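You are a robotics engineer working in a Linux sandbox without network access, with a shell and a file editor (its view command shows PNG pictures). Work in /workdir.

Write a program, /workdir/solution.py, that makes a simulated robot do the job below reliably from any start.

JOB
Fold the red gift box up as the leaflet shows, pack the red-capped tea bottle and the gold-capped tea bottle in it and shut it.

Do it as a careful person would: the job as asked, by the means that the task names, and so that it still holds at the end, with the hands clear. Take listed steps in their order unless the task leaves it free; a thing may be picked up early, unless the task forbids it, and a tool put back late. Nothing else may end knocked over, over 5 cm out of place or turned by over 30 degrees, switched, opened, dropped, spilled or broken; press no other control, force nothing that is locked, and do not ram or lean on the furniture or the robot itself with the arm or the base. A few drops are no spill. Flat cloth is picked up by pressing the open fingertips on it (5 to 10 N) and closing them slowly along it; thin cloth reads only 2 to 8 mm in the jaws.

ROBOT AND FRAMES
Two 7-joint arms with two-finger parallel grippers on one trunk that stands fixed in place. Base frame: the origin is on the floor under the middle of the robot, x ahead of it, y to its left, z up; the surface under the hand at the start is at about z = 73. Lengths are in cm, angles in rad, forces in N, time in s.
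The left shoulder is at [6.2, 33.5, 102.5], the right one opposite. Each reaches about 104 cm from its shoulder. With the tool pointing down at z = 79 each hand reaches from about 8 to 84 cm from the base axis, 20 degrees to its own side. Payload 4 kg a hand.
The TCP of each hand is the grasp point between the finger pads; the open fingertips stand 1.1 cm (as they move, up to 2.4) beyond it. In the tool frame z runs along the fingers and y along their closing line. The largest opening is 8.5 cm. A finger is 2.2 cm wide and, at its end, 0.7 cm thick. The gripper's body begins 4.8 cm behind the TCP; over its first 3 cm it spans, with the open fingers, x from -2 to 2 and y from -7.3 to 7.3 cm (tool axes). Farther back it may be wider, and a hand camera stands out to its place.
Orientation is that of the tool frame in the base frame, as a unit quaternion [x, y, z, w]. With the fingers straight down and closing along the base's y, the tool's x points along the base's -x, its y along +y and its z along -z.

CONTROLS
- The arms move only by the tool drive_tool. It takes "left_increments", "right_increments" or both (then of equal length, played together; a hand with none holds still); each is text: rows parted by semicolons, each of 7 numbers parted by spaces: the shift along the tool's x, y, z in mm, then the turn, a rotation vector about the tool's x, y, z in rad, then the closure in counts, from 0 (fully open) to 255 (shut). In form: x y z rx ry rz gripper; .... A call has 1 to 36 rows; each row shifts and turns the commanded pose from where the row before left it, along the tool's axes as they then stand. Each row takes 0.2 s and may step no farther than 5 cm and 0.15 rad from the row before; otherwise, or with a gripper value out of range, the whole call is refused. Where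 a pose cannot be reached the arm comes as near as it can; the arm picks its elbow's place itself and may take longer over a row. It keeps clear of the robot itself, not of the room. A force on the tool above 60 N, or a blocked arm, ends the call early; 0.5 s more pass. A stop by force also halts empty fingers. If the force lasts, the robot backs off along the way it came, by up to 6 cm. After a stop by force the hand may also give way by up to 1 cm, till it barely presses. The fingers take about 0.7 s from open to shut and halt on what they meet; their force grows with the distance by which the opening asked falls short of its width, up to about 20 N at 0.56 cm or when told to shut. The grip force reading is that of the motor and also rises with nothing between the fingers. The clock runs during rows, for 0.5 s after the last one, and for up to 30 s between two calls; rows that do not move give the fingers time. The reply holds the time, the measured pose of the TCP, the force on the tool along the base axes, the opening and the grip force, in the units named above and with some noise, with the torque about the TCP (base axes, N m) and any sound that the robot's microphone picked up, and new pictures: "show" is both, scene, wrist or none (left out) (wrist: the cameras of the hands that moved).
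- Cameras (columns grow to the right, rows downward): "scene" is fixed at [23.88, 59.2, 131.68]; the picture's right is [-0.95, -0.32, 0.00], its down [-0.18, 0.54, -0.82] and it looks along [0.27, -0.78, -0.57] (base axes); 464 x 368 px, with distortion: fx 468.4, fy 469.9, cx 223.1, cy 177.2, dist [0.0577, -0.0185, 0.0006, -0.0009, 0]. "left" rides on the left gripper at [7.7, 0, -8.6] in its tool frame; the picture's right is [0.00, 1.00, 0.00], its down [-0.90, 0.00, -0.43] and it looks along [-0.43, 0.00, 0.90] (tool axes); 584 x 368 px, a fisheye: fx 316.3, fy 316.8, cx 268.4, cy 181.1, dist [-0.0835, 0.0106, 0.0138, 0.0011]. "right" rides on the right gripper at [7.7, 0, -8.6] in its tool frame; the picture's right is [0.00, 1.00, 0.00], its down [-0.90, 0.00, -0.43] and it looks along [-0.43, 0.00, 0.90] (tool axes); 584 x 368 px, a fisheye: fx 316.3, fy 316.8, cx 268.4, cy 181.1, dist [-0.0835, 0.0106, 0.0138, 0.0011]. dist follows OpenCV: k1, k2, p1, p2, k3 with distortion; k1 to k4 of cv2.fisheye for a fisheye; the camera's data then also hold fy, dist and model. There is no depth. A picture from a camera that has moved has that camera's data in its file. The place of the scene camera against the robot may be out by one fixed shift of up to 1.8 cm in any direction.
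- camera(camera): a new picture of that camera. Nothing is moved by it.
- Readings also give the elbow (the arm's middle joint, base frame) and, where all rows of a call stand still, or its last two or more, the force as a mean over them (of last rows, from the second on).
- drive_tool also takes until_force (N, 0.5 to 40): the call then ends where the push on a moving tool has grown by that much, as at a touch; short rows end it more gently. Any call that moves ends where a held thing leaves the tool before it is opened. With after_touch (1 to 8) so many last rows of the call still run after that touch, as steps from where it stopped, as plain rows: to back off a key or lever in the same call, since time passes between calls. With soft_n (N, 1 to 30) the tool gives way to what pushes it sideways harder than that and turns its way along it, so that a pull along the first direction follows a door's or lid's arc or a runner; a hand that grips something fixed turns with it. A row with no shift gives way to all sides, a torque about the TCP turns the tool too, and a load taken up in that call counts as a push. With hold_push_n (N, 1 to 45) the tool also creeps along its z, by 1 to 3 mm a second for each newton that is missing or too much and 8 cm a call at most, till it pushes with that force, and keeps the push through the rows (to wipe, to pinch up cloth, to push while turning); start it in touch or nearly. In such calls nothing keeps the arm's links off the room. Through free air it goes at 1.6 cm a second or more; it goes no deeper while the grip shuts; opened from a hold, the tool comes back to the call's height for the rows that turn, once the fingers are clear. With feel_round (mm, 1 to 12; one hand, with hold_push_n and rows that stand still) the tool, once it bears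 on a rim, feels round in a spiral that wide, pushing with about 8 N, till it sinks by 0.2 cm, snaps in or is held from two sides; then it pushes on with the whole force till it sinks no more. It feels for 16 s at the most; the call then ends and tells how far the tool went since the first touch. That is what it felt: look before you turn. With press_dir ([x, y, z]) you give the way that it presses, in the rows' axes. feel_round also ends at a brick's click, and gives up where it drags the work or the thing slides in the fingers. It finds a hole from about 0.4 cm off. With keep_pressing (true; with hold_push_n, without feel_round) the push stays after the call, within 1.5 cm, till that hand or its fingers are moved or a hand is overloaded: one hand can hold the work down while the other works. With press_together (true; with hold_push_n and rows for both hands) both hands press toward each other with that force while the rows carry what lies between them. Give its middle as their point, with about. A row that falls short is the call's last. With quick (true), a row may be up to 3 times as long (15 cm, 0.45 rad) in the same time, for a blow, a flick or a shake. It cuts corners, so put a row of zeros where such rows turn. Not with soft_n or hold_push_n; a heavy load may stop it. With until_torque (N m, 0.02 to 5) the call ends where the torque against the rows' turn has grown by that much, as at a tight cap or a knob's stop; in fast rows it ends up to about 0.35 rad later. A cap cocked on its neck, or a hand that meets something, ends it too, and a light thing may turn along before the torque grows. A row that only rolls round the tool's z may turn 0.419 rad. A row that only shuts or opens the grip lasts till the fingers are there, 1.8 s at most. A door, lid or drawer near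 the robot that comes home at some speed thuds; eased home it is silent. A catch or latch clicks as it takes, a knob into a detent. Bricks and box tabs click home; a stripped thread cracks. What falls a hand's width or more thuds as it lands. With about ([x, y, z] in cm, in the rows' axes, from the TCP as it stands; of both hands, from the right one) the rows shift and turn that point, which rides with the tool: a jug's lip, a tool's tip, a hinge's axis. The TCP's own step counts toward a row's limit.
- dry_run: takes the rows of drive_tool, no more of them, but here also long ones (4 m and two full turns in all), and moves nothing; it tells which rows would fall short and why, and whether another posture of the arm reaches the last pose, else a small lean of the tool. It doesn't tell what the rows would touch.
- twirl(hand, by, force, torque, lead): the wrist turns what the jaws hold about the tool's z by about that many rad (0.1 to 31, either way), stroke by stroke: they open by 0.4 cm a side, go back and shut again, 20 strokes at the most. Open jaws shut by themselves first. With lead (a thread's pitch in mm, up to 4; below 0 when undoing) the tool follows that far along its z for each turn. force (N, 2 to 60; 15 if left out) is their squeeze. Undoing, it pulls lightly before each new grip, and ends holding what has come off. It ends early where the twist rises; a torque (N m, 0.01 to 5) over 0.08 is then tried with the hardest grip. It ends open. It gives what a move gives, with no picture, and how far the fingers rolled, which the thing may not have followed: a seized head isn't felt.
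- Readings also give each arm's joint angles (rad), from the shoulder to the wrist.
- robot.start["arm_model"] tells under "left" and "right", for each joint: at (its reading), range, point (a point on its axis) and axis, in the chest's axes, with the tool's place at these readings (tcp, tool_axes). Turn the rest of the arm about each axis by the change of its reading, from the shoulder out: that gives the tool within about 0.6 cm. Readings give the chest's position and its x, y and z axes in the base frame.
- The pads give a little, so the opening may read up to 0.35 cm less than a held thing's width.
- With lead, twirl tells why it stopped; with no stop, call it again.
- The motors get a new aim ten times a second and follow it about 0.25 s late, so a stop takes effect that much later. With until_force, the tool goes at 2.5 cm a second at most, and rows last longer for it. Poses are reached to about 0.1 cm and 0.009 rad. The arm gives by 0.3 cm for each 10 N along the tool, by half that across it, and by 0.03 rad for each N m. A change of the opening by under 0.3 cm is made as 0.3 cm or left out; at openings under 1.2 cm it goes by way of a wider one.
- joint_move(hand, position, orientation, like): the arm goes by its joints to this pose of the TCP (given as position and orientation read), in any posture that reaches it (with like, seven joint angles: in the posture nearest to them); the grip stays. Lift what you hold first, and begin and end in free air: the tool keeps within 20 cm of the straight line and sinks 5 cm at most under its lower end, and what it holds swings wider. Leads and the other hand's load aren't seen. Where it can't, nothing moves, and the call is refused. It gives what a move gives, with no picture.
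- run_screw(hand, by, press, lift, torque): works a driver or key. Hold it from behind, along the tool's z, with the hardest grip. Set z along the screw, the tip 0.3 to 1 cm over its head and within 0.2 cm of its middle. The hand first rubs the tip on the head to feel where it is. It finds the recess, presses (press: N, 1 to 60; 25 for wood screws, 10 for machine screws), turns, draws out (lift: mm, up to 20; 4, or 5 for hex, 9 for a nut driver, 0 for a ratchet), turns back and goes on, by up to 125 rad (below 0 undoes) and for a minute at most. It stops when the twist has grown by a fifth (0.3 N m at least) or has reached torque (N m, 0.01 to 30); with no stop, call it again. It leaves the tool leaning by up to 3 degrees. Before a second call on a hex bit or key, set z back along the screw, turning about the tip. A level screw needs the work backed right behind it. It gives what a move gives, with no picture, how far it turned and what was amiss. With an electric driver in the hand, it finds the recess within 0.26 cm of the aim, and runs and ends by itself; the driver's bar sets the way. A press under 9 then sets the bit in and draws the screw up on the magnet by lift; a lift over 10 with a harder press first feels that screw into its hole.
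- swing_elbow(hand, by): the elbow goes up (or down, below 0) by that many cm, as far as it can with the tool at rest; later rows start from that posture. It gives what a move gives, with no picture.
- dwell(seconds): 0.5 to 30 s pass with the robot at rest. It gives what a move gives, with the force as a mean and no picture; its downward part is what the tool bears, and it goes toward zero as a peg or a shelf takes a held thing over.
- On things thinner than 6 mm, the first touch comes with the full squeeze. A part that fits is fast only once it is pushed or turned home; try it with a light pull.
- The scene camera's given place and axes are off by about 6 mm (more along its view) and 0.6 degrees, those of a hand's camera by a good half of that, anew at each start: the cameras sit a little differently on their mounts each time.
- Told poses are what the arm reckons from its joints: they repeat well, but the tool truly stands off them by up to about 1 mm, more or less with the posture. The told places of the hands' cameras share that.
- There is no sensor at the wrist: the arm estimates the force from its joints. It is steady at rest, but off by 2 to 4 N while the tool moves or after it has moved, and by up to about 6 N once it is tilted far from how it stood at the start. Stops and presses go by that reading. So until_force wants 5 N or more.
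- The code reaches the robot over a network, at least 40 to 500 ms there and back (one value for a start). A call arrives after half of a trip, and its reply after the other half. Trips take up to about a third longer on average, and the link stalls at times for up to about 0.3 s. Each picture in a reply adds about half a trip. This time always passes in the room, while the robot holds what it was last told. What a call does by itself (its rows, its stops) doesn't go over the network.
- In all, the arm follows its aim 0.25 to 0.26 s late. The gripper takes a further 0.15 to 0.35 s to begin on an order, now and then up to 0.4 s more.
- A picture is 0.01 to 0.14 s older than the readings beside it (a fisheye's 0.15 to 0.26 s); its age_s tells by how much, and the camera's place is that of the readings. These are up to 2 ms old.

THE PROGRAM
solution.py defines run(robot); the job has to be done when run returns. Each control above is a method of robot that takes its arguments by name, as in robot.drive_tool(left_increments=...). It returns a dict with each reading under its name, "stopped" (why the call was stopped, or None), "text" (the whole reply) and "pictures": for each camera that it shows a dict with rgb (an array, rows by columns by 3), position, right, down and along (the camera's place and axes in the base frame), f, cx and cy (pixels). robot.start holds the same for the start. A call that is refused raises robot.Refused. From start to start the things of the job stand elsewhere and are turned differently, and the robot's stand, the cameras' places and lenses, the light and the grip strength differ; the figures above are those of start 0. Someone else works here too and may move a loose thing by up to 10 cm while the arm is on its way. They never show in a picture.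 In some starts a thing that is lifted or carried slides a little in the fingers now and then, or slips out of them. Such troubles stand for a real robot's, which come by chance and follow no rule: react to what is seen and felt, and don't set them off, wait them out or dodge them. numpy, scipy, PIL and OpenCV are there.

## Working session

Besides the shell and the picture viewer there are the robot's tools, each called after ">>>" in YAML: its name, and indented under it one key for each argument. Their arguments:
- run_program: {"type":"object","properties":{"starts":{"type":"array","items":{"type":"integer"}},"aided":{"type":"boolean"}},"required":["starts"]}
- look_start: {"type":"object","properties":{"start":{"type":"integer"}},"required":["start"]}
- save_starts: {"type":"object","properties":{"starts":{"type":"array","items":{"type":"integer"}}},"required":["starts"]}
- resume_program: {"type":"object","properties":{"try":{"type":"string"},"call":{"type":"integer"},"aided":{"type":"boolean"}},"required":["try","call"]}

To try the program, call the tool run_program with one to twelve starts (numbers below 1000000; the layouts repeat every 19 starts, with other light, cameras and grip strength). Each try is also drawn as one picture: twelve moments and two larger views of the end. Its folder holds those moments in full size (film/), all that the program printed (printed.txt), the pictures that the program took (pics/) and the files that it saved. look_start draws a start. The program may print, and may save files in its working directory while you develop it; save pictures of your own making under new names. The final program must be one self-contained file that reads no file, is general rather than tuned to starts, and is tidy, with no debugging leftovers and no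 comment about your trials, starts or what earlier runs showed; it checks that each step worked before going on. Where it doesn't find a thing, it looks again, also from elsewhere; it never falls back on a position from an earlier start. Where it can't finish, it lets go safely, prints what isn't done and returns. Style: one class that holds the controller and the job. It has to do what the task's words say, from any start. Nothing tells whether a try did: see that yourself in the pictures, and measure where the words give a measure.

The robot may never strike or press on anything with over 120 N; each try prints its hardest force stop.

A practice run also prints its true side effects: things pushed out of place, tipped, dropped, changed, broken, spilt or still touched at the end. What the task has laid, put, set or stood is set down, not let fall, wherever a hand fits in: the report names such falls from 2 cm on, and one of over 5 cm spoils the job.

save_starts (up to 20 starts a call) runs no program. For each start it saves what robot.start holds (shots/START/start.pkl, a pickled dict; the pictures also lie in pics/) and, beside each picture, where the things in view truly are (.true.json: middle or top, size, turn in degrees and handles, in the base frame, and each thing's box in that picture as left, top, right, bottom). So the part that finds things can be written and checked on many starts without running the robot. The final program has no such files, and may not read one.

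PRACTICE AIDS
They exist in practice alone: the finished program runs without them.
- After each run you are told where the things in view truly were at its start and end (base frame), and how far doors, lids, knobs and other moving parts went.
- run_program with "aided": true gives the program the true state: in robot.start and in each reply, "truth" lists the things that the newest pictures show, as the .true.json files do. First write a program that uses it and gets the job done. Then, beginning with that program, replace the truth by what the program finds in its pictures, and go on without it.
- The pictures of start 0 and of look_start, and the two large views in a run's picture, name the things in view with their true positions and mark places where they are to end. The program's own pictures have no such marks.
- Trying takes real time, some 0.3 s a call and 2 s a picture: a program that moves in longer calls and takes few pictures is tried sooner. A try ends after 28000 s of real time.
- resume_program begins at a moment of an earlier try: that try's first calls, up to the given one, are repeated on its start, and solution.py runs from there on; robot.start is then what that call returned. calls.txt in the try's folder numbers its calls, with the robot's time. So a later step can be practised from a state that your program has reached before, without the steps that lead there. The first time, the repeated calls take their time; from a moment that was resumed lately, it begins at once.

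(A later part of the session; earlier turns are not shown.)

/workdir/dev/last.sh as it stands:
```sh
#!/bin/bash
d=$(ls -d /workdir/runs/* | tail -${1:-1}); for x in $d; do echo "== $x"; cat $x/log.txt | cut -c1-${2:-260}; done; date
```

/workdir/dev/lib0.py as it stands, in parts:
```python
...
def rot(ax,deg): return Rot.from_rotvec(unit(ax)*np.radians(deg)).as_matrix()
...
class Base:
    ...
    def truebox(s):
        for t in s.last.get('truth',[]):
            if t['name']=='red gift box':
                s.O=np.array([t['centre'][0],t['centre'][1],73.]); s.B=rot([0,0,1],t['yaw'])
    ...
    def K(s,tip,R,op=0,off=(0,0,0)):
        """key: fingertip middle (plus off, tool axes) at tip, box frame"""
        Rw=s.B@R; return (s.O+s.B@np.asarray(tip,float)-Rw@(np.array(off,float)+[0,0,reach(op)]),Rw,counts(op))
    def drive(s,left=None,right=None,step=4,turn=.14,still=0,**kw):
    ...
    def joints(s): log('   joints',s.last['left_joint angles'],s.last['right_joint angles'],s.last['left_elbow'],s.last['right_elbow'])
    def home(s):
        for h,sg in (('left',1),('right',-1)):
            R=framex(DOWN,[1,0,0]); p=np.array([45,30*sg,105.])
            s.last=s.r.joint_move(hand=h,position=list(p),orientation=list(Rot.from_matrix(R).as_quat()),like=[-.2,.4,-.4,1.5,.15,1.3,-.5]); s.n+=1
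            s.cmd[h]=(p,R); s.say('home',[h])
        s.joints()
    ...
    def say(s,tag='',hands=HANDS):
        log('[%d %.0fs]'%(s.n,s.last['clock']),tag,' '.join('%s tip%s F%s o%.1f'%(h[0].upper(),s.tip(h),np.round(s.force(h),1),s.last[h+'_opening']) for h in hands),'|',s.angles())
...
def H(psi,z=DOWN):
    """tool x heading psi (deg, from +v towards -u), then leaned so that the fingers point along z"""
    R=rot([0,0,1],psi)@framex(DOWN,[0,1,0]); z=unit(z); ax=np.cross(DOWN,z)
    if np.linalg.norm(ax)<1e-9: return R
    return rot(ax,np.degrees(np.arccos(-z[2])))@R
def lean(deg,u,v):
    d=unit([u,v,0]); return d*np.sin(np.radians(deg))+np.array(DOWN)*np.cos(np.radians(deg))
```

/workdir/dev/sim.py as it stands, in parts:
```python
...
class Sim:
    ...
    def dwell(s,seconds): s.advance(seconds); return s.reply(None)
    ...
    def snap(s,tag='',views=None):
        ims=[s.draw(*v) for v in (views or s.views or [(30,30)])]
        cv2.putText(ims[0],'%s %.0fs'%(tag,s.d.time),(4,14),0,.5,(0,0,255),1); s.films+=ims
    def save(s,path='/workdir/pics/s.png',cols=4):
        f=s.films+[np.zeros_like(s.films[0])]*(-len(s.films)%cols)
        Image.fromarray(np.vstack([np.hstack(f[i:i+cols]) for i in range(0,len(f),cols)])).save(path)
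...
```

```bash
cd /workdir; cat > dev/e1.py <<'E'
def run(robot):
    b=Base(robot); b.truebox(); snap=getattr(robot,'snap',lambda *a:None)
    Rr=H(0,lean(20,-1,0))
    b.drive(right=[b.K([0,0,8],Rr),b.K([12,-8,18],H(20))],still=1)
    Rh=H(20,lean(25,1,-.6))
    b.drive(left=[b.K([-7,3,20],Rh),b.K([-7,3,3],Rh)],still=2)
    b.drive(left=b.K([-7,3,-.2],Rh),still=2,step=.5); b.say('press')
    R=H(0,lean(30,0,1)); off=(1.1,0,0)
    def key(a,r=6.65,back=0):
        edge=np.array([6,-6.7,.14])+rot([1,0,0],-a)@[0,-r,-.14]
        d=R[:,2] if a<60 else rot([1,0,0],-a)@[0,1,0]
        return b.K(edge+d*1.8-R[:,0]*back,R,off=off)
    b.drive(right=[b.K([6,-17,10],R),key(0,back=1.5)],still=2,step=2); b.say('near'); snap()
    for a in [0,10,0,20,0,30,10,45,15,60,25,75,35,90,45,'w',110,60,130,70]:
        if a=='w':
            b.drive(right=[key(x) for x in (60,75,90)],still=1,step=1); b.last=robot.dwell(seconds=20); b.say('held',['right']); a=45
        prev=getattr(b,'a',0); b.a=a
        b.drive(right=[key(x) for x in np.linspace(prev,a,5)[1:]],still=3,step=1); b.say('arc%d'%a,['right'])
        if a in (30,90,130): snap()
    b.last=robot.dwell(seconds=20); b.say('later'); b.joints()
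E
cat > dev/t2.py <<'E'
import sys,time; sys.path.insert(0,'/workdir/dev')
import lib0; from lib0 import *; lib0.log=print
from sim import Sim
robot=Sim(13,box=(44.7,-1,-125),all=True)
b=Base(robot); b.truebox(); b.home()
R=H(0,lean(20,-1,0))
b.drive(right=[b.K([0,0,20],R),b.K([0,0,3],R)],still=3)
b.drive(right=b.K([0,0,.0],R),still=2,step=.5); b.say('press')
robot.start=b.last
exec(open('/workdir/dev/e1.py').read()); run(robot); robot.save()
E
python3 dev/t2.py 2>&1 | cut -c1-200 | head -70
```

```text
[1 0s] home L tip[-25.57 -17.54  30.91] F[0. 0. 0.] o8.5 | box[44.7, -1.0, 73.14] -125.0 t0
[2 1s] home R tip[23.58 16.88 30.91] F[0. 0. 0.] o8.5 | box[44.7, -1.0, 73.14] -125.0 t0
   joints [-0.3, 0.24, -0.48, 1.6, 0.11, 1.33, -0.19] [-0.31, 0.24, -0.48, 1.6, 0.11, 1.33, -0.19] [15, 37, 143] [15, -36, 143]
   ! touch: Ra_pad>base 10
[4 7s] press L tip[-25.57 -17.54  30.91] F[0. 0. 0.] o8.6 R tip[ 0.04 -0.01  0.37] F[ 0.9 -0.  10.4] o0.0 | box[44.7, -1.0, 73.14] -125.0 t0
   ! touch: Lb_pad>base 21, La_pad>base 7
[3 15s] press L tip[-7.06  3.    0.67] F[-0.  -1.4 25.4] o0.0 R tip[11.94 -8.   17.65] F[0. 0. 0.] o0.0 | box[44.7, -1.0, 73.14] -125.0 t0
   ! touch: La_pad>base 9, Lb_pad>base 17
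[4 19s] near L tip[-7.06  3.03  0.67] F[-0.  -0.4 25.3] o0.0 R tip[  5.95 -14.7   -3.22] F[0. 0. 0.] o0.0 | box[44.71, -1.0, 73.14] -125.0 t0
   ! touch: La_pad>base 9, Lb_pad>base 16
[5 21s] arc0 R tip[  5.95 -13.4   -2.47] F[0. 0. 0.] o0.0 | box[44.71, -1.0, 73.14] -125.0 t0
   ! touch: La_pad>base 9, Lb_pad>base 16, Ra_pad>front wall 1, Rb_pad>front wall 1
[6 23s] arc10 R tip[  5.95 -13.36  -1.31] F[ 0.1 -1.2 -0.2] o0.0 | box[44.71, -1.01, 73.14] -125.0 t0 fwall=6
   ! touch: La_pad>base 9, Lb_pad>base 16, Ra_pad>front wall 1, Rb_pad>front wall 0
[7 25s] arc0 R tip[  5.95 -13.4   -2.47] F[0. 0. 0.] o0.0 | box[44.71, -1.01, 73.14] -125.0 t0
   ! touch: La_pad>base 9, Lb_pad>base 16, Ra_pad>front wall 1, Rb_pad>front wall 1
[8 27s] arc20 R tip[  5.96 -13.12  -0.18] F[ 0.4 -2.3 -0.1] o0.0 | box[44.73, -1.02, 73.14] -124.9 t0 fwall=16
   ! touch: La_pad>base 9, Lb_pad>base 16, Ra_pad>front wall 1, Rb_pad>front wall 1
[9 29s] arc0 R tip[  5.95 -13.4   -2.47] F[0. 0. 0.] o0.0 | box[44.73, -1.02, 73.14] -124.9 t0
   ! touch: La_pad>base 9, Lb_pad>base 16, Ra_pad>front wall 1, Rb_pad>front wall 2
[10 31s] arc30 R tip[  5.95 -12.65   0.88] F[ 0.2 -2.1 -0.2] o0.0 | box[44.74, -1.03, 73.14] -124.9 t0 fwall=27
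   ! touch: La_pad>base 9, Lb_pad>base 16, Ra_pad>front wall 1, Rb_pad>front wall 1
[11 33s] arc10 R tip[  5.95 -13.33  -1.32] F[ 0.  -0.2 -0.2] o0.0 | box[44.74, -1.03, 73.14] -124.9 t0 fwall=6
   ! touch: La_pad>base 9, Lb_pad>base 16, Ra_pad>front wall 1, Rb_pad>front wall 1
[12 36s] arc45 R tip[  5.95 -11.59   2.27] F[ 0.1 -1.3 -0.2] o0.0 | box[44.75, -1.04, 73.14] -124.8 t0 fwall=42
   ! touch: La_pad>base 9, Lb_pad>base 16, Ra_pad>front wall 0, Rb_pad>front wall 1
[13 38s] arc15 R tip[  5.95 -13.21  -0.74] F[0. 0. 0.] o0.0 | box[44.75, -1.04, 73.14] -124.8 t0 fwall=16
   ! touch: La_pad>base 9, Lb_pad>base 16, Rb_pad>front wall 1, Ra_pad>front wall 1
[14 41s] arc60 R tip[  5.95 -10.23   3.35] F[ 0.  -1.  -0.3] o0.0 | box[44.75, -1.05, 73.14] -124.8 t0 fwall=57
   ! touch: La_pad>base 9, Lb_pad>base 16, Ra_pad>front wall 0, Rb_pad>front wall 1
[15 43s] arc25 R tip[  5.95 -12.84   0.36] F[0. 0. 0.] o0.0 | box[44.75, -1.05, 73.14] -124.8 t0 fwall=31
   ! touch: La_pad>base 9, Lb_pad>base 16, Rb_pad>front wall 1, Ra_pad>front wall 1
[16 46s] arc75 R tip[ 5.95 -9.09  3.88] F[ 0.  -1.5 -0.2] o0.0 | box[44.76, -1.06, 73.14] -124.8 t0 fwall=72
   ! touch: La_pad>base 9, Lb_pad>base 16, Ra_pad>front wall 1, Rb_pad>front wall 1
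[17 49s] arc35 R tip[  5.95 -12.28   1.37] F[0. 0. 0.] o0.0 | box[44.76, -1.06, 73.14] -124.8 t0 fwall=46
   ! touch: La_pad>base 9, Lb_pad>base 16, Ra_pad>front wall 1, Rb_pad>front wall 1
[18 52s] arc90 R tip[ 5.94 -7.84  4.09] F[ 0.  -1.5  0.1] o0.0 | box[44.76, -1.06, 73.14] -124.8 t0 fwall=88
   ! touch: La_pad>base 9, Lb_pad>base 16, Ra_pad>front wall 1, Rb_pad>front wall 1
[19 54s] arc45 R tip[  5.95 -11.55   2.28] F[0. 0. 0.] o0.0 | box[44.76, -1.06, 73.14] -124.7 t0 fwall=62
   ! touch: La_pad>base 9, Lb_pad>base 16, Ra_pad>front wall 1, Rb_pad>front wall 1
[20 76s] held R tip[ 5.95 -7.84  4.08] F[ 0.1 -1.4 -0.1] o0.0 | box[44.81, -1.11, 73.14] -124.6 t0 fwall=87
   ! touch: La_pad>base 9, Lb_pad>base 16, Rb_pad>front wall 2, Ra_pad>front wall 1
[21 79s] arc45 R tip[  5.95 -11.55   2.28] F[0. 0. 0.] o0.0 | box[44.81, -1.11, 73.14] -124.5 t0 fwall=62
   ! touch: La_pad>base 9, Lb_pad>base 16, Ra_pad>front wall 1, Rb_pad>front wall 1
[22 82s] arc110 R tip[ 5.94 -6.17  3.86] F[-0.1 -1.4  0.4] o0.0 | box[44.81, -1.11, 73.14] -124.5 t0 fwall=108
   ! touch: La_pad>base 9, Lb_pad>base 16, Ra_pad>front wall 0, Rb_pad>front wall 1
[23 84s] arc60 R tip[  5.95 -10.2    3.36] F[0. 0. 0.] o0.0 | box[44.81, -1.12, 73.14] -124.5 t0 fwall=83
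   ! touch: La_pad>base 9, Lb_pad>base 16, Rb_pad>front wall 1, Ra_pad>front wall 1
[24 87s] arc130 R tip[ 5.94 -4.68  3.06] F[-0.1 -1.3  0.6] o0.0 | box[44.81, -1.12, 73.14] -124.5 t0 fwall=130
   ! touch: La_pad>base 9, Lb_pad>base 16, Ra_pad>front wall 0, Rb_pad>front wall 1
[25 90s] arc70 R tip[ 5.94 -9.44  3.74] F[0. 0. 0.] o0.0 | box[44.81, -1.12, 73.14] -124.5 t0 fwall=105
[25 110s] later L tip[-7.06  3.04  0.67] F[-0.   0.  25.3] o0.0 R tip[ 5.94 -9.44  3.74] F[0. 0. 0.] o0.0 | box[44.81, -1.12, 73.14] -124.5 t0 fwall=105
   joints [0.18, 1.17, -0.52, 1.08, 0.15, 1.24, -0.27] [1.17, 0.77, -0.12, 1.87, 0.8, 0.87, -2.51] [44, 27, 119] [18, -6, 133]
```

```bash
cd /workdir; cat dev/lib0.py dev/e1.py > solution.py
```

```text
(no output)
```

>>> resume_program:
  try: "011_start13"
  call: 12
  aided: true

```text
start 13: the program crashed; ended at 50 s after 5 calls; force stops 0; side effects: gift box is still touched; picture: runs/014_start13/film.png
truly, at the start (base frame, cm): red gift box middle [51.6, -1.8, 73.1], turned -124.0 degrees; red-capped tea bottle middle [73.8, 23.2, 80.3], turned -74.0 degrees; red gift box inside top [51.9, -2.0, 73.3], turned -124.0 degrees; gold-capped tea bottle middle [68.3, -30.6, 80.3], turned 96.0 degrees; red bottle cap middle [73.8, 23.2, 87.2], turned -74.0 degrees; red gift box left front ear middle [50.2, 14.0, 73.1], turned to -0.0 degrees (shut 90.0, open 0.0); red gift box left wall top middle [60.9, 12.1, 73.1], turned to 0.0 degrees (shut 90.0, open 0.0); red gift box left inner wall middle [62.9, 15.1, 73.1], turned to 0.0 degrees (shut 90.0, open 0.0); red gift box left outer wall middle [58.8, 9.0, 73.1], turned to 0.0 degrees (shut 90.0, open 0.0); red gift box front wall middle [43.3, 3.8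, 73.1], turned to 0.0 degrees (shut 90.0, open 0.0); red gift box left back ear middle [66.7, 3.0, 73.1], turned to 0.0 degrees (shut 90.0, open 0.0); red gift box back wall middle [60.0, -7.4, 73.1], turned to -0.0 degrees (shut 90.0, open 0.0); red gift box right front ear middle [36.5, -6.5, 73.1], turned to -0.0 degrees (shut 90.0, open 0.0); red tasting sign middle [47.0, 57.0, 77.4], turned -90.0 degrees; red gift box right outer wall middle [44.4, -12.6, 73.1], turned to 0.0 degrees (shut 90.0, open 0.0); ice tube middle [56.0, 56.5, 76.3], turned -90.0 degrees
truly, at the end (base frame, cm): red gift box middle [44.7, -1.0, 73.1], turned -125.0 degrees; red-capped tea bottle middle [73.8, 23.2, 80.3], turned -74.0 degrees; red gift box inside top [45.0, -1.3, 73.3], turned -125.0 degrees; gold-capped tea bottle middle [68.3, -30.6, 80.3], turned 96.0 degrees; red gift box left outer wall middle [52.1, 9.6, 73.1], turned to 0.0 degrees (shut 90.0, open 0.0); red gift box left back ear middle [59.8, 3.4, 73.2], turned to 0.0 degrees (shut 90.0, open 0.0); red gift box front wall middle [36.4, 4.7, 73.2], turned to 0.0 degrees (shut 90.0, open 0.0); red gift box right front ear middle [29.5, -5.5, 73.2], turned to 0.0 degrees (shut 90.0, open 0.0); red gift box left wall top middle [54.2, 12.7, 73.2], turned to 0.0 degrees (shut 90.0, open 0.0); red gift box back wall middle [52.9, -6.8, 73.1], turned to 0.0 degrees (shut 90.0, open 0.0); red gift box left inner wall middle [56.2, 15.6, 73.2], turned to 0.0 degrees (shut 90.0, open 0.0); red gift box left front ear middle [43.5, 14.7, 73.2], turned to 0.0 degrees (shut 90.0, open 0.0); red gift box left lid wing middle [67.4, -3.4, 73.2], turned to 0.0 degrees (shut 90.0, open 0.0); red gift box right outer wall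 middle [37.3, -11.7, 73.2], turned to -0.0 degrees (shut 90.0, open 0.0); red gift box lid middle [61.1, -12.4, 73.1], turned to -0.0 degrees (shut 90.0, open 0.0); red gift box right wall top middle [35.2, -14.8, 73.2], turned to 0.0 degrees (shut 90.0, open 0.0)
truly, parts that move: red gift box left front ear turns from 90 (shut) to 0 (open) degrees: -0 at the start, -0 to -0 on the way, 0 at the end; red gift box left wall top turns from 90 (shut) to 0 (open) degrees: 0 at the start, 0 to 0 on the way, 0 at the end; red gift box left inner wall turns from 90 (shut) to 0 (open) degrees: 0 at the start, 0 to 0 on the way, 0 at the end; red gift box left outer wall turns from 90 (shut) to 0 (open) degrees: 0 at the start, 0 to 0 on the way, 0 at the end; red gift box front wall turns from 90 (shut) to 0 (open) degrees: 0 at the start, 0 to 0 on the way, 0 at the end; red gift box left back ear turns from 90 (shut) to 0 (open) degrees: 0 at the start, 0 to 0 on the way, 0 at the end; red gift box back wall turns from 90 (shut) to 0 (open) degrees: -0 at the start, -0 to -0 on the way, 0 at the end; red gift box right front ear turns from 90 (shut) to 0 (open) degrees: -0 at the start, -0 to -0 on the way, 0 at the end
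Traceback (most recent call last):
  File "solution.py", line 112, in run
    b.drive(right=[b.K([6,-17,10],R),key(0,back=1.5)],still=2,step=2); b.say('near'); snap()
                                                                                      ~~~~^^
Refused: no such method
```

```bash
/workdir/dev/last.sh
```

```text
== /workdir/runs/014_start13
[3 46s] press L tip[-6.9   2.9   0.56] F[-1.8 -4.3 15.9] o0.0 R tip[12.05 -8.03 17.86] F[ 1.9 -1.   1.1] o0.0 | box[44.7, -1.0, 73.1] -125.0 t0
[4 50s] near L tip[-6.9   2.91  0.56] F[-1.8 -4.3 16.1] o0.0 R tip[  6.12 -14.72  -3.07] F[ 2.2 -1.4 -0.5] o0.0 | box[44.7, -1.0, 73.1] -125.0 t0
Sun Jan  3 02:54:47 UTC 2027
```

```bash
cd /workdir; sed -i "s/snap=getattr(robot,'snap',lambda \*a:None)/snap=robot.snap if type(robot).__name__=='Sim' else (lambda *a:None)/" dev/e1.py; cat dev/lib0.py dev/e1.py > solution.py
```

```text
(no output)
```

>>> resume_program:
  try: "011_start13"
  call: 12
  aided: true

```text
start 13: the program ran to its end; ended at 146 s after 27 calls; force stops 0; side effects: gift box is still touched; picture: runs/015_start13/film.png
truly, at the start (base frame, cm): red gift box middle [51.6, -1.8, 73.1], turned -124.0 degrees; red-capped tea bottle middle [73.8, 23.2, 80.3], turned -74.0 degrees; red gift box inside top [51.9, -2.0, 73.3], turned -124.0 degrees; gold-capped tea bottle middle [68.3, -30.6, 80.3], turned 96.0 degrees; red bottle cap middle [73.8, 23.2, 87.2], turned -74.0 degrees; red gift box left front ear middle [50.2, 14.0, 73.1], turned to -0.0 degrees (shut 90.0, open 0.0); red gift box left wall top middle [60.9, 12.1, 73.1], turned to 0.0 degrees (shut 90.0, open 0.0); red gift box left inner wall middle [62.9, 15.1, 73.1], turned to 0.0 degrees (shut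 90.0, open 0.0); red gift box left outer wall middle [58.8, 9.0, 73.1], turned to 0.0 degrees (shut 90.0, open 0.0); red gift box front wall middle [43.3, 3.8, 73.1], turned to 0.0 degrees (shut 90.0, open 0.0); red gift box left back ear middle [66.7, 3.0, 73.1], turned to 0.0 degrees (shut 90.0, open 0.0); red gift box back wall middle [60.0, -7.4, 73.1], turned to -0.0 degrees (shut 90.0, open 0.0); red gift box right front ear middle [36.5, -6.5, 73.1], turned to -0.0 degrees (shut 90.0, open 0.0); red tasting sign middle [47.0, 57.0, 77.4], turned -90.0 degrees; red gift box right outer wall middle [44.4, -12.6, 73.1], turned to 0.0 degrees (shut 90.0, open 0.0); ice tube middle [56.0, 56.5, 76.3], turned -90.0 degrees
truly, at the end (base frame, cm): red gift box middle [45.2, -1.9, 73.1], turned -120.0 degrees; red-capped tea bottle middle [73.8, 23.2, 80.3], turned -74.0 degrees; red gift box inside top [45.5, -2.1, 73.3], turned -120.0 degrees; gold-capped tea bottle middle [68.3, -30.6, 80.3], turned 96.0 degrees; red gift box left outer wall middle [51.8, 9.3, 73.2], turned to 0.4 degrees (shut 90.0, open 0.0); red gift box front wall middle [36.6, 3.2, 73.2], turned to 1.2 degrees (shut 90.0, open 0.0); red gift box left back ear middle [60.0, 3.7, 73.2], turned to 0.0 degrees (shut 90.0, open 0.0); red gift box right front ear middle [30.4, -7.4, 73.2], turned to 0.0 degrees (shut 90.0, open 0.0); red gift box left wall top middle [53.7, 12.5, 73.2], turned to -0.0 degrees (shut 90.0, open 0.0); red gift box back wall middle [53.9, -7.0, 73.1], turned to 0.0 degrees (shut 90.0, open 0.0); red gift box left inner wall middle [55.5, 15.7, 73.2], turned to -0.0 degrees (shut 90.0, open 0.0); red gift box left front ear middle [42.9, 13.8, 73.2], turned to 0.0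 degrees (shut 90.0, open 0.0); red gift box right outer wall middle [38.6, -13.1, 73.2], turned to -0.0 degrees (shut 90.0, open 0.0); red gift box left lid wing middle [68.1, -2.5, 73.2], turned to 0.0 degrees (shut 90.0, open 0.0); red gift box right wall top middle [36.7, -16.2, 73.2], turned to 0.0 degrees (shut 90.0, open 0.0); red gift box lid middle [62.4, -12.0, 73.1], turned to -0.0 degrees (shut 90.0, open 0.0)
truly, parts that move: red gift box left front ear turns from 90 (shut) to 0 (open) degrees: -0 at the start, -0 to -0 on the way, 0 at the end; red gift box left wall top turns from 90 (shut) to 0 (open) degrees: 0 at the start, 0 to 0 on the way, -0 at the end; red gift box left inner wall turns from 90 (shut) to 0 (open) degrees: 0 at the start, 0 to 0 on the way, -0 at the end; red gift box left outer wall turns from 90 (shut) to 0 (open) degrees: 0 at the start, 0 to 0.4 on the way, 0.4 at the end; red gift box front wall turns from 90 (shut) to 0 (open) degrees: 0 at the start, 0 to 10.2 on the way, 1.2 at the end; red gift box left back ear turns from 90 (shut) to 0 (open) degrees: 0 at the start, 0 to 0 on the way, 0 at the end; red gift box back wall turns from 90 (shut) to 0 (open) degrees: -0 at the start, -0 to 2.1 on the way, 0 at the end; red gift box right front ear turns from 90 (shut) to 0 (open) degrees: -0 at the start, -0 to -0 on the way, 0 at the end
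```

```bash
/workdir/dev/last.sh
```

```text
== /workdir/runs/015_start13
[3 46s] press L tip[-6.9   2.9   0.56] F[-1.8 -4.3 15.9] o0.0 R tip[12.05 -8.03 17.86] F[ 1.9 -1.   1.1] o0.0 | box[44.7, -1.0, 73.1] -125.0 t0
[4 50s] near L tip[-6.9   2.91  0.56] F[-1.8 -4.3 16.2] o0.0 R tip[  6.1  -14.72  -3.03] F[ 2.1 -1.6 -0.2] o0.0 | box[44.7, -1.0, 73.1] -125.0 t0
[5 52s] arc0 R tip[  6.14 -13.42  -2.29] F[ 3.9 -2.8  0.7] o0.0 | box[44.7, -1.1, 73.1] -125.0 t0
[6 54s] arc10 R tip[  6.11 -13.3   -1.15] F[ 4.4 -2.3 -2. ] o0.0 | box[44.8, -1.2, 73.2] -124.0 t0 fwall=5
[7 56s] arc0 R tip[  6.06 -13.41  -2.27] F[ 2.7 -1.6 -0.2] o0.0 | box[44.8, -1.2, 73.1] -124.0 t0 fwall=1
[8 59s] arc20 R tip[  6.11 -13.13  -0.04] F[ 4.8 -3.6 -0.6] o0.0 | box[45.0, -1.5, 73.2] -122.0 t0 fwall=9
[9 61s] arc0 R tip[  6.1  -13.42  -2.22] F[ 2.2 -2.3 -0.2] o0.0 | box[45.0, -1.5, 73.1] -122.0 t0 fwall=1
[10 63s] arc30 R tip[  6.22 -12.7    0.99] F[ 5.  -4.9 -1.4] o0.0 | box[45.2, -1.9, 73.4] -121.0 t2 bwall=2 fwall=10
[11 65s] arc10 R tip[  6.07 -13.28  -1.07] F[ 2.7 -1.6 -0.2] o0.0 | box[45.2, -1.9, 73.1] -121.0 t0 fwall=1
[12 68s] arc45 R tip[  6.11 -11.55   2.47] F[ 3.3 -2.2 -0.1] o0.0 | box[45.2, -1.9, 73.1] -121.0 t0 fwall=1
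[13 70s] arc15 R tip[  6.05 -13.21  -0.5 ] F[ 3.2 -2.   0.8] o0.0 | box[45.2, -1.9, 73.1] -121.0 t0 fwall=1
[14 73s] arc60 R tip[  6.08 -10.19   3.57] F[ 2.5 -1.5 -0.7] o0.0 | box[45.2, -1.9, 73.1] -120.0 t0 fwall=1
[15 76s] arc25 R tip[  6.06 -12.77   0.56] F[ 3.2 -1.2  0.1] o0.0 | box[45.2, -1.9, 73.1] -120.0 t0 fwall=1
[16 79s] arc75 R tip[ 6.04 -8.95  4.03] F[ 3.1 -3.  -0.5] o0.0 | box[45.2, -1.9, 73.1] -120.0 t0 fwall=1
[17 82s] arc35 R tip[  6.08 -12.21   1.54] F[ 3.2 -1.9  0.2] o0.0 | box[45.2, -1.9, 73.1] -120.0 t0 fwall=1
[18 85s] arc90 R tip[ 6.11 -7.73  4.24] F[ 2.7 -1.6 -0.5] o0.0 | box[45.2, -1.9, 73.1] -120.0 t0 fwall=1
[19 87s] arc45 R tip[  6.03 -11.47   2.51] F[ 2.9 -1.2  0.3] o0.0 | box[45.2, -1.9, 73.1] -120.0 t0 fwall=1
[20 110s] held R tip[ 6.1  -7.7   4.27] F[ 2.7 -2.3  0.2] o0.0 | box[45.2, -1.9, 73.1] -120.0 t0 fwall=1
[21 113s] arc45 R tip[  6.08 -11.47   2.45] F[ 3.1 -0.9  0.1] o0.0 | box[45.2, -1.9, 73.1] -120.0 t0 fwall=1
[22 116s] arc110 R tip[ 6.07 -5.96  3.99] F[ 2.1 -1.4 -0.3] o0.0 | box[45.2, -1.9, 73.1] -120.0 t0 fwall=1
[23 119s] arc60 R tip[  6.04 -10.12   3.52] F[ 4.2 -0.6  0.8] o0.0 | box[45.2, -1.9, 73.1] -120.0 t0 fwall=1
[24 122s] arc130 R tip[ 6.06 -4.58  3.19] F[ 3.9 -1.9 -0.4] o0.0 | box[45.2, -1.9, 73.1] -120.0 t0 fwall=1
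[25 125s] arc70 R tip[ 6.04 -9.3   3.89] F[ 3.2 -0.9 -0.5] o0.0 | box[45.2, -1.9, 73.1] -120.0 t0 fwall=1
[25 146s] later L tip[-6.8   3.24  0.57] F[ 1.   2.9 14.2] o0.0 R tip[ 6.04 -9.29  3.9 ] F[ 3.2 -0.8 -0.5] o0.0 | box[45.2, -1.9, 73.1] -120.0 t0 fwall=1
   joints [0.145, 1.176, -0.606, 1.084, 0.223, 1.253, -0.321] [1.059, 0.78, -0.276, 1.862, 0.895, 0.946, -2.585] [44.4, 28.09, 119.01] [20.9, -7.59, 132.5]
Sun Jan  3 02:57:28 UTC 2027
```

```bash
cd /workdir; for r in 007 008 009 010; do echo == $r; cat runs/${r}_start2/log.txt runs/${r}_start2/printed.txt 2>/dev/null | cut -c1-200 | head -40; done; ls runs/010_start2
```

```text
== 007
[1 7s] home L tip[-24.56  -0.49  30.92] F[-0.4  1.9 -1.2] o8.5 | box[46.3, 5.5, 73.1] -88.0 t0
[2 16s] home R tip[35.44 -2.56 30.9 ] F[-0.6  0.8 -0.8] o8.5 | box[46.3, 5.5, 73.1] -88.0 t0
   joints [-0.436, 0.265, -0.663, 1.599, 0.171, 1.333, -0.25] [-0.396, 0.255, -0.604, 1.6, 0.147, 1.328, -0.225] [15.41, 38.1, 143.21] [15.21, -37.59, 143.31]
[4 21s] press L tip[0.05 8.01 0.28] F[ 0.6 -0.3  4.1] o8.6 R tip[35.43 -2.56 30.9 ] F[-0.6  0.2 -1.2] o8.5 | box[46.3, 5.5, 73.2] -88.0 t0
[5 24s] drag L tip[ 0.07 -2.96  0.27] F[1.  3.6 4.1] o8.5 R tip[35.43 -2.56 30.89] F[-0.5  0.2 -1.2] o8.5 | box[40.7, 5.2, 73.1] -88.0 t0
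[6 25s] drag L tip[-0.04 -3.02  2.96] F[ 1.   0.7 -3.9] o8.5 R tip[35.43 -2.55 30.89] F[-0.5  0.3 -1.2] o8.5 | box[40.7, 5.2, 73.2] -88.0 t0
[8 30s] press L tip[-3.96  1.96  0.4 ] F[-0.6 -0.7  7. ] o0.0 R tip[35.33  3.04 30.9 ] F[-0.3 -0.1 -0.5] o8.5 | box[40.7, 5.2, 73.1] -88.0 t0
   ! right hand out of reach, approached as far as the arm can: row 25 (row 25: the arm would meet the robot's body; short by 0.8 cm and 0.0 rad)
[9 37s] ABORT L tip[-3.96  1.96  0.4 ] F[-0.6 -0.6  7.2] o0.0 R tip[  7.01 -16.18   5.82] F[ 0.1 -1.2  0.5] o0.0 | box[40.7, 5.2, 73.1] -88.0 t0
   joints [-0.211, 0.88, -0.682, 2.096, 0.49, 0.187, -0.744] [1.672, 0.733, -0.068, 2.34, 1.393, 0.838, -3.053] [37.31, 40.4, 129.59] [3.69, -5.0, 133.79]
Traceback (most recent call last):
  File "solution.py", line 111, in run
    b.drive(right=[b.K([7,-17,12],Rr),b.K([7,-15,-2],Rr),b.K([7,-12,-2],Rr)],still=2,step=2,show='scene'); b.say('under'); b.joints()
    ~~~~~~~^^^^^^^^^^^^^^^^^^^^^^^^^^^^^^^^^^^^^^^^^^^^^^^^^^^^^^^^^^^^^^^^^^^^^^^^^^^^^^^^^^^^^^^^^^^^^^
  File "solution.py", line 65, in drive
    if 'out of reach' in s.last['text']: s.say('ABORT'); s.joints(); raise SystemError('reach')
                                                                     ^^^^^^^^^^^^^^^^^^^^^^^^^^
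SystemError: reach
== 008
   ! right hand out of reach, approached as far as the arm can: row 11 (row 11: joint 4 at its end (1 is at the shoulder); short by 0.5 cm and 0.017 rad)
[1 33s] ABORT L tip[-3.94  1.97  0.38] F[-0.6 -0.5  6.8] o0.0 R tip[19.72 -8.28 22.11] F[ 0.7 -0.6 -1.9] o0.0 | box[40.7, 5.2, 73.1] -88.0 t0
   joints [-0.211, 0.88, -0.682, 2.094, 0.492, 0.187, -0.744] [-0.41, -0.148, -0.396, 2.525, -1.136, 0.672, 1.712] [37.29, 40.42, 129.61] [-0.21, -31.0, 144.1]
Traceback (most recent call last):
  File "solution.py", line 103, in run
    b.drive(right=[b.K([15,-12,20],Rr),b.K([5,-16,8],Rr),b.K([5,-15.5,-2],Rr),b.K([5,-13.4,-2],Rr)],still=2,step=2,show='scene'); b.say('under'); b.joints()
    ~~~~~~~^^^^^^^^^^^^^^^^^^^^^^^^^^^^^^^^^^^^^^^^^^^^^^^^^^^^^^^^^^^^^^^^^^^^^^^^^^^^^^^^^^^^^^^^^^^^^^^^^^^^^^^^^^^^^^^^^^^^^
  File "solution.py", line 65, in drive
    if 'out of reach' in s.last['text']: s.say('ABORT'); s.joints(); raise SystemError('reach')
                                                                     ^^^^^^^^^^^^^^^^^^^^^^^^^^
SystemError: reach
== 009
   ! right hand out of reach, approached as far as the arm can: row 33 (row 33: the arm would meet the robot's body; short by 0.9 cm and 0.0 rad)
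[1 37s] ABORT L tip[-3.94  1.97  0.38] F[-0.6 -0.5  7.1] o0.0 R tip[  5.09 -15.75  -1.09] F[ 0.5 -1.7 -0.8] o0.0 | box[40.7, 5.2, 73.1] -88.0 t0
   joints [-0.211, 0.88, -0.682, 2.096, 0.49, 0.187, -0.744] [0.941, 0.843, -0.574, 2.372, 1.861, 0.808, -1.546] [37.29, 40.42, 129.61] [24.89, -8.2, 130.7]
Traceback (most recent call last):
  File "solution.py", line 103, in run
    b.drive(right=[b.K([10,-8,20],H(0)),b.K([5,-16,8],Rr),b.K([5,-15.5,-2],Rr),b.K([5,-13.6,-2],Rr)],still=2,step=2,show='scene'); b.say('under'); b.joints()
    ~~~~~~~^^^^^^^^^^^^^^^^^^^^^^^^^^^^^^^^^^^^^^^^^^^^^^^^^^^^^^^^^^^^^^^^^^^^^^^^^^^^^^^^^^^^^^^^^^^^^^^^^^^^^^^^^^^^^^^^^^^^^^
  File "solution.py", line 65, in drive
    if 'out of reach' in s.last['text']: s.say('ABORT'); s.joints(); raise SystemError('reach')
                                                                     ^^^^^^^^^^^^^^^^^^^^^^^^^^
SystemError: reach
== 010
[1 37s] under L tip[-3.94  2.03  0.38] F[0.  0.1 6.6] o0.0 R tip[  5.08 -14.07  -0.92] F[ 0.6 -4.3 -1.9] o0.0 | box[40.8, 5.2, 73.1] -87.0 t0
   joints [-0.211, 0.88, -0.682, 2.096, 0.49, 0.185, -0.744] [0.845, 0.813, -0.569, 2.332, 1.817, 0.716, -1.393] [37.29, 40.42, 129.61] [26.6, -10.8, 131.7]
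[2 39s] v R tip[  5.07 -13.86  -0.84] F[ 2.5 -5.4 -0.5] o0.0 | box[40.9, 5.2, 73.1] -87.0 t0
[3 40s] v R tip[  5.08 -13.65  -0.84] F[ 1.9 -7.1 -1.5] o0.0 | box[41.1, 5.2, 73.1] -87.0 t0
[4 42s] v R tip[  5.13 -13.48  -0.83] F[ 1.6 -6.6 -0.6] o0.0 | box[41.2, 5.3, 73.1] -87.0 t0
[5 43s] v R tip[  5.15 -13.3   -0.83] F[ 1.8 -7.1 -0.7] o0.0 | box[41.4, 5.3, 73.1] -86.0 t0
[6 44s] v R tip[  5.09 -13.16  -0.82] F[ 2.3 -7.9 -1.1] o0.0 | box[41.5, 5.3, 73.1] -86.0 t0
[7 46s] v R tip[  5.14 -12.92  -0.82] F[ 2.8 -7.9 -1.4] o0.0 | box[41.7, 5.4, 73.1] -85.0 t0
[8 47s] z R tip[  5.11 -12.86  -0.47] F[ 3.5 -5.7 -2.9] o0.0 | box[41.8, 5.4, 73.1] -85.0 t0 fwall=2
[9 49s] z R tip[  4.99 -12.67   0.06] F[ 0.7 -1.7 -0.7] o0.0 | box[41.8, 5.4, 73.1] -85.0 t0 fwall=1
[10 50s] z R tip[  5.02 -12.67   0.52] F[-0.1 -1.9 -1.8] o0.0 | box[41.8, 5.4, 73.1] -85.0 t0 fwall=1
[11 52s] z R tip[  5.   -12.67   1.05] F[ 0.5 -1.3 -2.5] o0.0 | box[41.8, 5.4, 73.1] -85.0 t0 fwall=1
[12 53s] arc25 R tip[  5.03 -12.17   1.07] F[ 0.7 -3.1 -1.7] o0.0 | box[41.8, 5.4, 73.1] -85.0 t0 fwall=1
[13 54s] arc30 R tip[  5.04 -12.12   1.49] F[ 0.9 -2.7 -2.4] o0.0 | box[41.8, 5.4, 73.1] -85.0 t0 fwall=1
[14 56s] arc15 R tip[  4.99 -12.25   0.19] F[ 0.7 -1.2  2.5] o0.0 | box[41.8, 5.4, 73.1] -85.0 t0
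[15 58s] arc45 R tip[  5.05 -11.5    2.88] F[ 1.8 -1.  -1.3] o0.0 | box[41.8, 5.4, 73.1] -85.0 t0
[16 60s] arc25 R tip[  5.06 -12.22   1.04] F[1.6 0.2 2.1] o0.0 | box[41.8, 5.4, 73.1] -85.0 t0
[17 62s] arc60 R tip[  5.05 -10.67   3.95] F[ 0.3 -1.5 -1.1] o0.0 | box[41.8, 5.4, 73.1] -85.0 t0
[18 63s] arc35 R tip[  5.01 -11.91   1.97] F[ 2.1 -0.6  0.4] o0.0 | box[41.8, 5.4, 73.1] -85.0 t0
[19 65s] arc75 R tip[ 5.02 -9.56  4.9 ] F[ 0.2 -1.1 -1. ] o0.0 | box[41.8, 5.4, 73.1] -85.0 t0
[20 67s] arc90 R tip[ 5.04 -8.23  5.48] F[-0.6 -1.5 -2.8] o0.0 | box[41.8, 5.4, 73.1] -85.0 t0
[21 69s] arc55 R tip[  5.03 -10.99   3.7 ] F[ 0.8  0.6 -1.4] o0.0 | box[41.8, 5.4, 73.1] -85.0 t0
[22 72s] arc110 R tip[ 5.06 -6.28  5.64] F[ 0.3 -2.5 -0.6] o0.0 | box[41.8, 5.4, 73.1] -85.0 t0
[23 74s] arc70 R tip[ 5.08 -9.92  4.67] F[ 2.9  0.7 -0.4] o0.0 | box[41.8, 5.4, 73.1] -85.0 t0
[24 76s] arc130 R tip[ 5.08 -4.43  5.18] F[ 0.8 -1.7 -0.1] o0.0 | box[41.8, 5.4, 73.1] -85.0 t0
[25 78s] arc80 R tip[ 5.01 -9.03  5.2 ] F[ 1.4  1.6 -0.5] o0.0 | box[41.8, 5.4, 73.1] -85.0 t0
calls.txt
film
film.png
log.txt
pics
printed.txt
solution.py
```

```bash
cd /workdir; cat > dev/e1.py <<'E'
def run(robot):
    b=Base(robot); b.truebox(); snap=robot.snap if type(robot).__name__=='Sim' else (lambda *a:None)
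    Rr=H(0,lean(20,-1,0))
    b.drive(right=[b.K([0,0,8],Rr),b.K([12,-12,18],H(10))],still=1)
    Rh=H(0,lean(25,0,-1))
    b.drive(left=[b.K([-2,1,20],Rh,8.5),b.K([-2,1,3],Rh,8.5)],still=2)
    b.drive(left=b.K([-2,1,-.45],Rh,8.5),still=2,step=.5); b.say('press')
    R=H(0,lean(40,0,1)); off=(1.1,0,0)
    def key(a,r=6.65,back=0):
        edge=np.array([6.5,-6.7,.14])+rot([1,0,0],-a)@[0,-r,-.14]
        d=R[:,2] if a<50 else rot([1,0,0],-a)@[0,1,0]
        return b.K(edge+d*1.8-R[:,0]*back,R,off=off)
    b.drive(right=[b.K([6,-17,10],R),key(0,back=1.5)],still=2,step=2); b.say('near'); snap()
    for a in [0,10,0,20,0,30,0,45,5,60,15,75,25,90,35,'w',110,50,130,60]:
        if a=='w':
            b.drive(right=[key(x) for x in (60,75,90)],still=1,step=1); b.last=robot.dwell(seconds=20); b.say('held',['right']); a=35; b.a=90
        prev=getattr(b,'a',0); b.a=a
        b.drive(right=[key(x) for x in np.linspace(prev,a,5)[1:]],still=3,step=1); b.say('arc%d'%a,['right'])
        if a in (30,90,130): snap()
    b.last=robot.dwell(seconds=20); b.say('later'); b.joints()
E
python3 dev/t2.py 2>&1 | cut -c1-200 | grep -v '^\[' | sort | uniq -c | sort -rn | head -20;  cat dev/lib0.py dev/e1.py > solution.py
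```

```text
     18    ! touch: La_pad>base 14, Lb_pad>base 14, Ra_pad>front wall 1, Rb_pad>front wall 1
      1    joints [0.48, 1.25, -0.52, 0.92, 0.42, 1.5, -0.29] [1.33, 0.86, -0.06, 1.82, 0.84, 0.99, -2.65] [42, 15, 116] [14, -2, 130]
      1    joints [-0.3, 0.24, -0.48, 1.6, 0.11, 1.33, -0.19] [-0.31, 0.24, -0.48, 1.6, 0.11, 1.33, -0.19] [15, 37, 143] [15, -36, 143]
      1    ! touch: Ra_pad>base 10
      1    ! touch: La_pad>base 17, Lb_pad>base 17
      1    ! touch: La_pad>base 16, Lb_pad>base 16
      1    ! touch: La_pad>base 15, Lb_pad>base 15, Ra_pad>front wall 1, Rb_pad>front wall 1
      1    ! touch: La_pad>base 15, Lb_pad>base 15
      1    ! touch: La_pad>base 14, Lb_pad>base 15, Ra_pad>front wall 0, Rb_pad>front wall 0
```

>>> resume_program:
  try: "011_start13"
  call: 12
  aided: true

```text
start 13: the program ran to its end; ended at 148 s after 27 calls; force stops 0; side effects: gift box is still touched; picture: runs/016_start13/film.png
truly, at the start (base frame, cm): red gift box middle [51.6, -1.8, 73.1], turned -124.0 degrees; red-capped tea bottle middle [73.8, 23.2, 80.3], turned -74.0 degrees; red gift box inside top [51.9, -2.0, 73.3], turned -124.0 degrees; gold-capped tea bottle middle [68.3, -30.6, 80.3], turned 96.0 degrees; red bottle cap middle [73.8, 23.2, 87.2], turned -74.0 degrees; red gift box left front ear middle [50.2, 14.0, 73.1], turned to -0.0 degrees (shut 90.0, open 0.0); red gift box left wall top middle [60.9, 12.1, 73.1], turned to 0.0 degrees (shut 90.0, open 0.0); red gift box left inner wall middle [62.9, 15.1, 73.1], turned to 0.0 degrees (shut 90.0, open 0.0); red gift box left outer wall middle [58.8, 9.0, 73.1], turned to 0.0 degrees (shut 90.0, open 0.0); red gift box front wall middle [43.3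, 3.8, 73.1], turned to 0.0 degrees (shut 90.0, open 0.0); red gift box left back ear middle [66.7, 3.0, 73.1], turned to 0.0 degrees (shut 90.0, open 0.0); red gift box back wall middle [60.0, -7.4, 73.1], turned to -0.0 degrees (shut 90.0, open 0.0); red gift box right front ear middle [36.5, -6.5, 73.1], turned to -0.0 degrees (shut 90.0, open 0.0); red tasting sign middle [47.0, 57.0, 77.4], turned -90.0 degrees; red gift box right outer wall middle [44.4, -12.6, 73.1], turned to 0.0 degrees (shut 90.0, open 0.0); ice tube middle [56.0, 56.5, 76.3], turned -90.0 degrees
truly, at the end (base frame, cm): red gift box middle [44.9, -1.3, 73.1], turned -124.0 degrees; red-capped tea bottle middle [73.8, 23.2, 80.3], turned -74.0 degrees; red gift box inside top [45.2, -1.5, 73.3], turned -124.0 degrees; gold-capped tea bottle middle [68.3, -30.6, 80.3], turned 96.0 degrees; red gift box right front ear middle [31.3, -6.9, 76.1], turned to 0.0 degrees (shut 90.0, open 0.0); red gift box front wall middle [38.2, 3.3, 76.2], turned to 64.8 degrees (shut 90.0, open 0.0); red gift box back wall middle [53.2, -6.9, 73.1], turned to 0.0 degrees (shut 90.0, open 0.0); red gift box left outer wall middle [52.2, 9.5, 73.2], turned to 0.0 degrees (shut 90.0, open 0.0); red gift box left back ear middle [60.0, 3.3, 73.2], turned to 0.0 degrees (shut 90.0, open 0.0); red gift box left front ear middle [45.1, 13.5, 76.1], turned to 0.0 degrees (shut 90.0, open 0.0); red gift box right outer wall middle [37.6, -12.0, 73.1], turned to 0.0 degrees (shut 90.0, open 0.0); red gift box left wall top middle [54.3, 12.5, 73.2], turned to -0.0 degrees (shut 90.0, open 0.0); red gift box right wall top middle [35.5, -15.0, 73.2], turned to -0.0 degrees (shut 90.0, open 0.0); red gift box right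 back ear middle [46.1, -17.0, 73.2], turned to 0.0 degrees (shut 90.0, open 0.0); red gift box left inner wall middle [56.3, 15.5, 73.2], turned to -0.0 degrees (shut 90.0, open 0.0); red gift box lid middle [61.4, -12.5, 73.1], turned to -0.0 degrees (shut 90.0, open 0.0)
truly, parts that move: red gift box left front ear turns from 90 (shut) to 0 (open) degrees: -0 at the start, -0 to -0 on the way, 0 at the end; red gift box left wall top turns from 90 (shut) to 0 (open) degrees: 0 at the start, 0 to 0 on the way, -0 at the end; red gift box left inner wall turns from 90 (shut) to 0 (open) degrees: 0 at the start, 0 to 0 on the way, -0 at the end; red gift box left outer wall turns from 90 (shut) to 0 (open) degrees: 0 at the start, 0 to 0 on the way, 0 at the end; red gift box front wall turns from 90 (shut) to 0 (open) degrees: 0 at the start, 0 to 125.4 on the way, 64.8 at the end; red gift box left back ear turns from 90 (shut) to 0 (open) degrees: 0 at the start, 0 to 0 on the way, 0 at the end; red gift box back wall turns from 90 (shut) to 0 (open) degrees: -0 at the start, -0 to -0 on the way, 0 at the end; red gift box right front ear turns from 90 (shut) to 0 (open) degrees: -0 at the start, -0 to -0 on the way, 0 at the end
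```

```bash
/workdir/dev/last.sh
```

```text
== /workdir/runs/016_start13
[3 46s] press L tip[-1.95  0.89  0.64] F[-1.3 -6.7 23.8] o8.6 R tip[ 11.98 -12.01  17.88] F[1.7 0.2 0.5] o0.0 | box[44.7, -1.0, 73.1] -125.0 t0
[4 50s] near L tip[-1.94  0.91  0.64] F[-1.2 -6.5 23.8] o8.6 R tip[  6.59 -14.2   -3.23] F[ 3.4 -2.5 -0.5] o0.0 | box[44.7, -1.0, 73.1] -125.0 t0
[5 52s] arc0 R tip[  6.58 -13.04  -2.26] F[ 4.1 -2.7  0.1] o0.0 | box[44.7, -1.0, 73.1] -125.0 t0
[6 54s] arc10 R tip[  6.59 -13.04  -1.12] F[ 4.8 -2.3 -3.3] o0.0 | box[44.7, -1.1, 73.1] -125.0 t0 fwall=7
[7 56s] arc0 R tip[  6.6  -13.12  -2.28] F[ 3.4 -2.1 -0.1] o0.0 | box[44.7, -1.1, 73.1] -125.0 t0 fwall=1
[8 59s] arc20 R tip[  6.62 -12.75  -0.06] F[ 4.9 -5.3 -5.1] o0.0 | box[44.8, -1.2, 73.1] -124.0 t0 fwall=16
[9 61s] arc0 R tip[  6.59 -13.1   -2.28] F[ 2.7 -2.3  0.3] o0.0 | box[44.8, -1.2, 73.1] -124.0 t0 fwall=3
[10 63s] arc30 R tip[  6.57 -12.46   1.03] F[ 4.4 -6.3 -4.4] o0.0 | box[44.8, -1.2, 73.1] -124.0 t0 fwall=25
[11 65s] arc0 R tip[  6.56 -13.1   -2.23] F[ 3.2 -1.9  0.5] o0.0 | box[44.8, -1.2, 73.1] -124.0 t0 fwall=9
[12 68s] arc45 R tip[  6.53 -11.48   2.48] F[ 2.9 -7.8 -0.8] o0.0 | box[44.8, -1.2, 73.1] -124.0 t0 fwall=40
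[13 71s] arc5 R tip[  6.55 -13.07  -1.67] F[ 3.9 -2.6  0.4] o0.0 | box[44.8, -1.2, 73.1] -124.0 t0 fwall=18
[14 74s] arc60 R tip[  6.51 -10.35   3.4 ] F[ 3.  -6.7 -2.3] o0.0 | box[44.8, -1.2, 73.1] -124.0 t0 fwall=53
[15 77s] arc15 R tip[  6.55 -12.87  -0.55] F[ 2.6 -0.9  0.8] o0.0 | box[44.8, -1.2, 73.1] -124.0 t0 fwall=25
[16 80s] arc75 R tip[ 6.53 -9.19  3.93] F[ 3.2 -7.7 -1. ] o0.0 | box[44.8, -1.2, 73.1] -124.0 t0 fwall=68
[17 83s] arc25 R tip[  6.57 -12.54   0.56] F[ 3.3 -1.9 -0.5] o0.0 | box[44.8, -1.2, 73.1] -124.0 t0 fwall=32
[18 86s] arc90 R tip[ 6.49 -7.88  4.18] F[ 3.8 -6.3 -0.2] o0.0 | box[44.8, -1.2, 73.1] -124.0 t0 fwall=83
[19 89s] arc35 R tip[  6.61 -11.93   1.57] F[ 3.9 -1.4 -0.1] o0.0 | box[44.8, -1.2, 73.1] -124.0 t0 fwall=41
[20 112s] held R tip[ 6.52 -7.84  4.12] F[ 3.8 -5.9 -0.1] o0.0 | box[44.9, -1.2, 73.1] -124.0 t0 fwall=84
[21 115s] arc35 R tip[  6.57 -11.99   1.52] F[ 3.1 -1.7  0.2] o0.0 | box[44.9, -1.2, 73.1] -124.0 t0 fwall=48
[22 118s] arc110 R tip[ 6.51 -6.24  3.89] F[ 3.  -6.1  0.6] o0.0 | box[44.9, -1.2, 73.1] -124.0 t0 fwall=103
[23 121s] arc50 R tip[  6.58 -10.88   2.84] F[ 2.7 -1.8 -0.5] o0.0 | box[44.9, -1.3, 73.1] -124.0 t0 fwall=54
[24 124s] arc130 R tip[ 6.49 -4.66  3.15] F[ 2.5 -5.6  3.1] o0.0 | box[44.9, -1.3, 73.1] -124.0 t0 fwall=125
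[25 127s] arc60 R tip[  6.56 -10.18   3.36] F[ 3.5 -1.1 -0.1] o0.0 | box[44.9, -1.3, 73.1] -124.0 t0 fwall=65
[25 148s] later L tip[-1.91  1.21  0.63] F[ 0.1 -1.6 21.8] o8.6 R tip[  6.56 -10.18   3.36] F[ 3.5 -1.  -0.2] o0.0 | box[44.9, -1.3, 73.1] -124.0 t0 fwall=65
   joints [0.459, 1.25, -0.586, 0.918, 0.48, 1.525, -0.323] [1.293, 0.859, -0.106, 1.82, 0.866, 1.014, -2.669] [41.99, 16.01, 116.12] [15.2, -2.48, 130.0]
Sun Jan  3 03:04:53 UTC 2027
```

```bash
cd /workdir; tail -3 runs/016_start13/calls.txt; cat > dev/e1.py <<'E'
def run(robot):
    b=Base(robot); b.truebox()
    Rh=H(0,lean(25,0,-1))
    b.drive(left=[b.K([-2,1,3],Rh,8.5),b.K([-2,4.5,3],Rh,8.5)],still=1)
    b.drive(left=b.K([-2,4.5,-.2],Rh,8.5),still=2,step=.5); b.say('press')
    R=H(0,lean(15,0,1)); off=(1.1,0,0)
    def key(a,r=4.8):
        return b.K(np.array([6.5,-6.7,.14])+rot([1,0,0],-a)@[0,-r,-.14],R,off=off)
    b.a=60
    for a in [60,135,60,145,60,155,60,165,70,175,70,'w',70]:
        if a=='w':
            b.drive(right=[key(x) for x in np.linspace(70,170,6)],still=1,step=1,until_force=20); b.last=robot.dwell(seconds=20); b.say('held',['right']); b.a=170; continue
        prev=b.a; b.a=a
        b.drive(right=[key(x) for x in np.linspace(prev,a,6)[1:]],still=3,step=1,**({'until_force':20} if a>100 else {})); b.say('arc%d'%a,['right'])
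    b.last=robot.dwell(seconds=30); b.say('later'); b.last=robot.dwell(seconds=30); b.say('later'); b.joints()
E
cat dev/lib0.py dev/e1.py > solution.py
```

```text
37 123.8 s drive_tool
38 126.8 s drive_tool
39 147.5 s dwell
```

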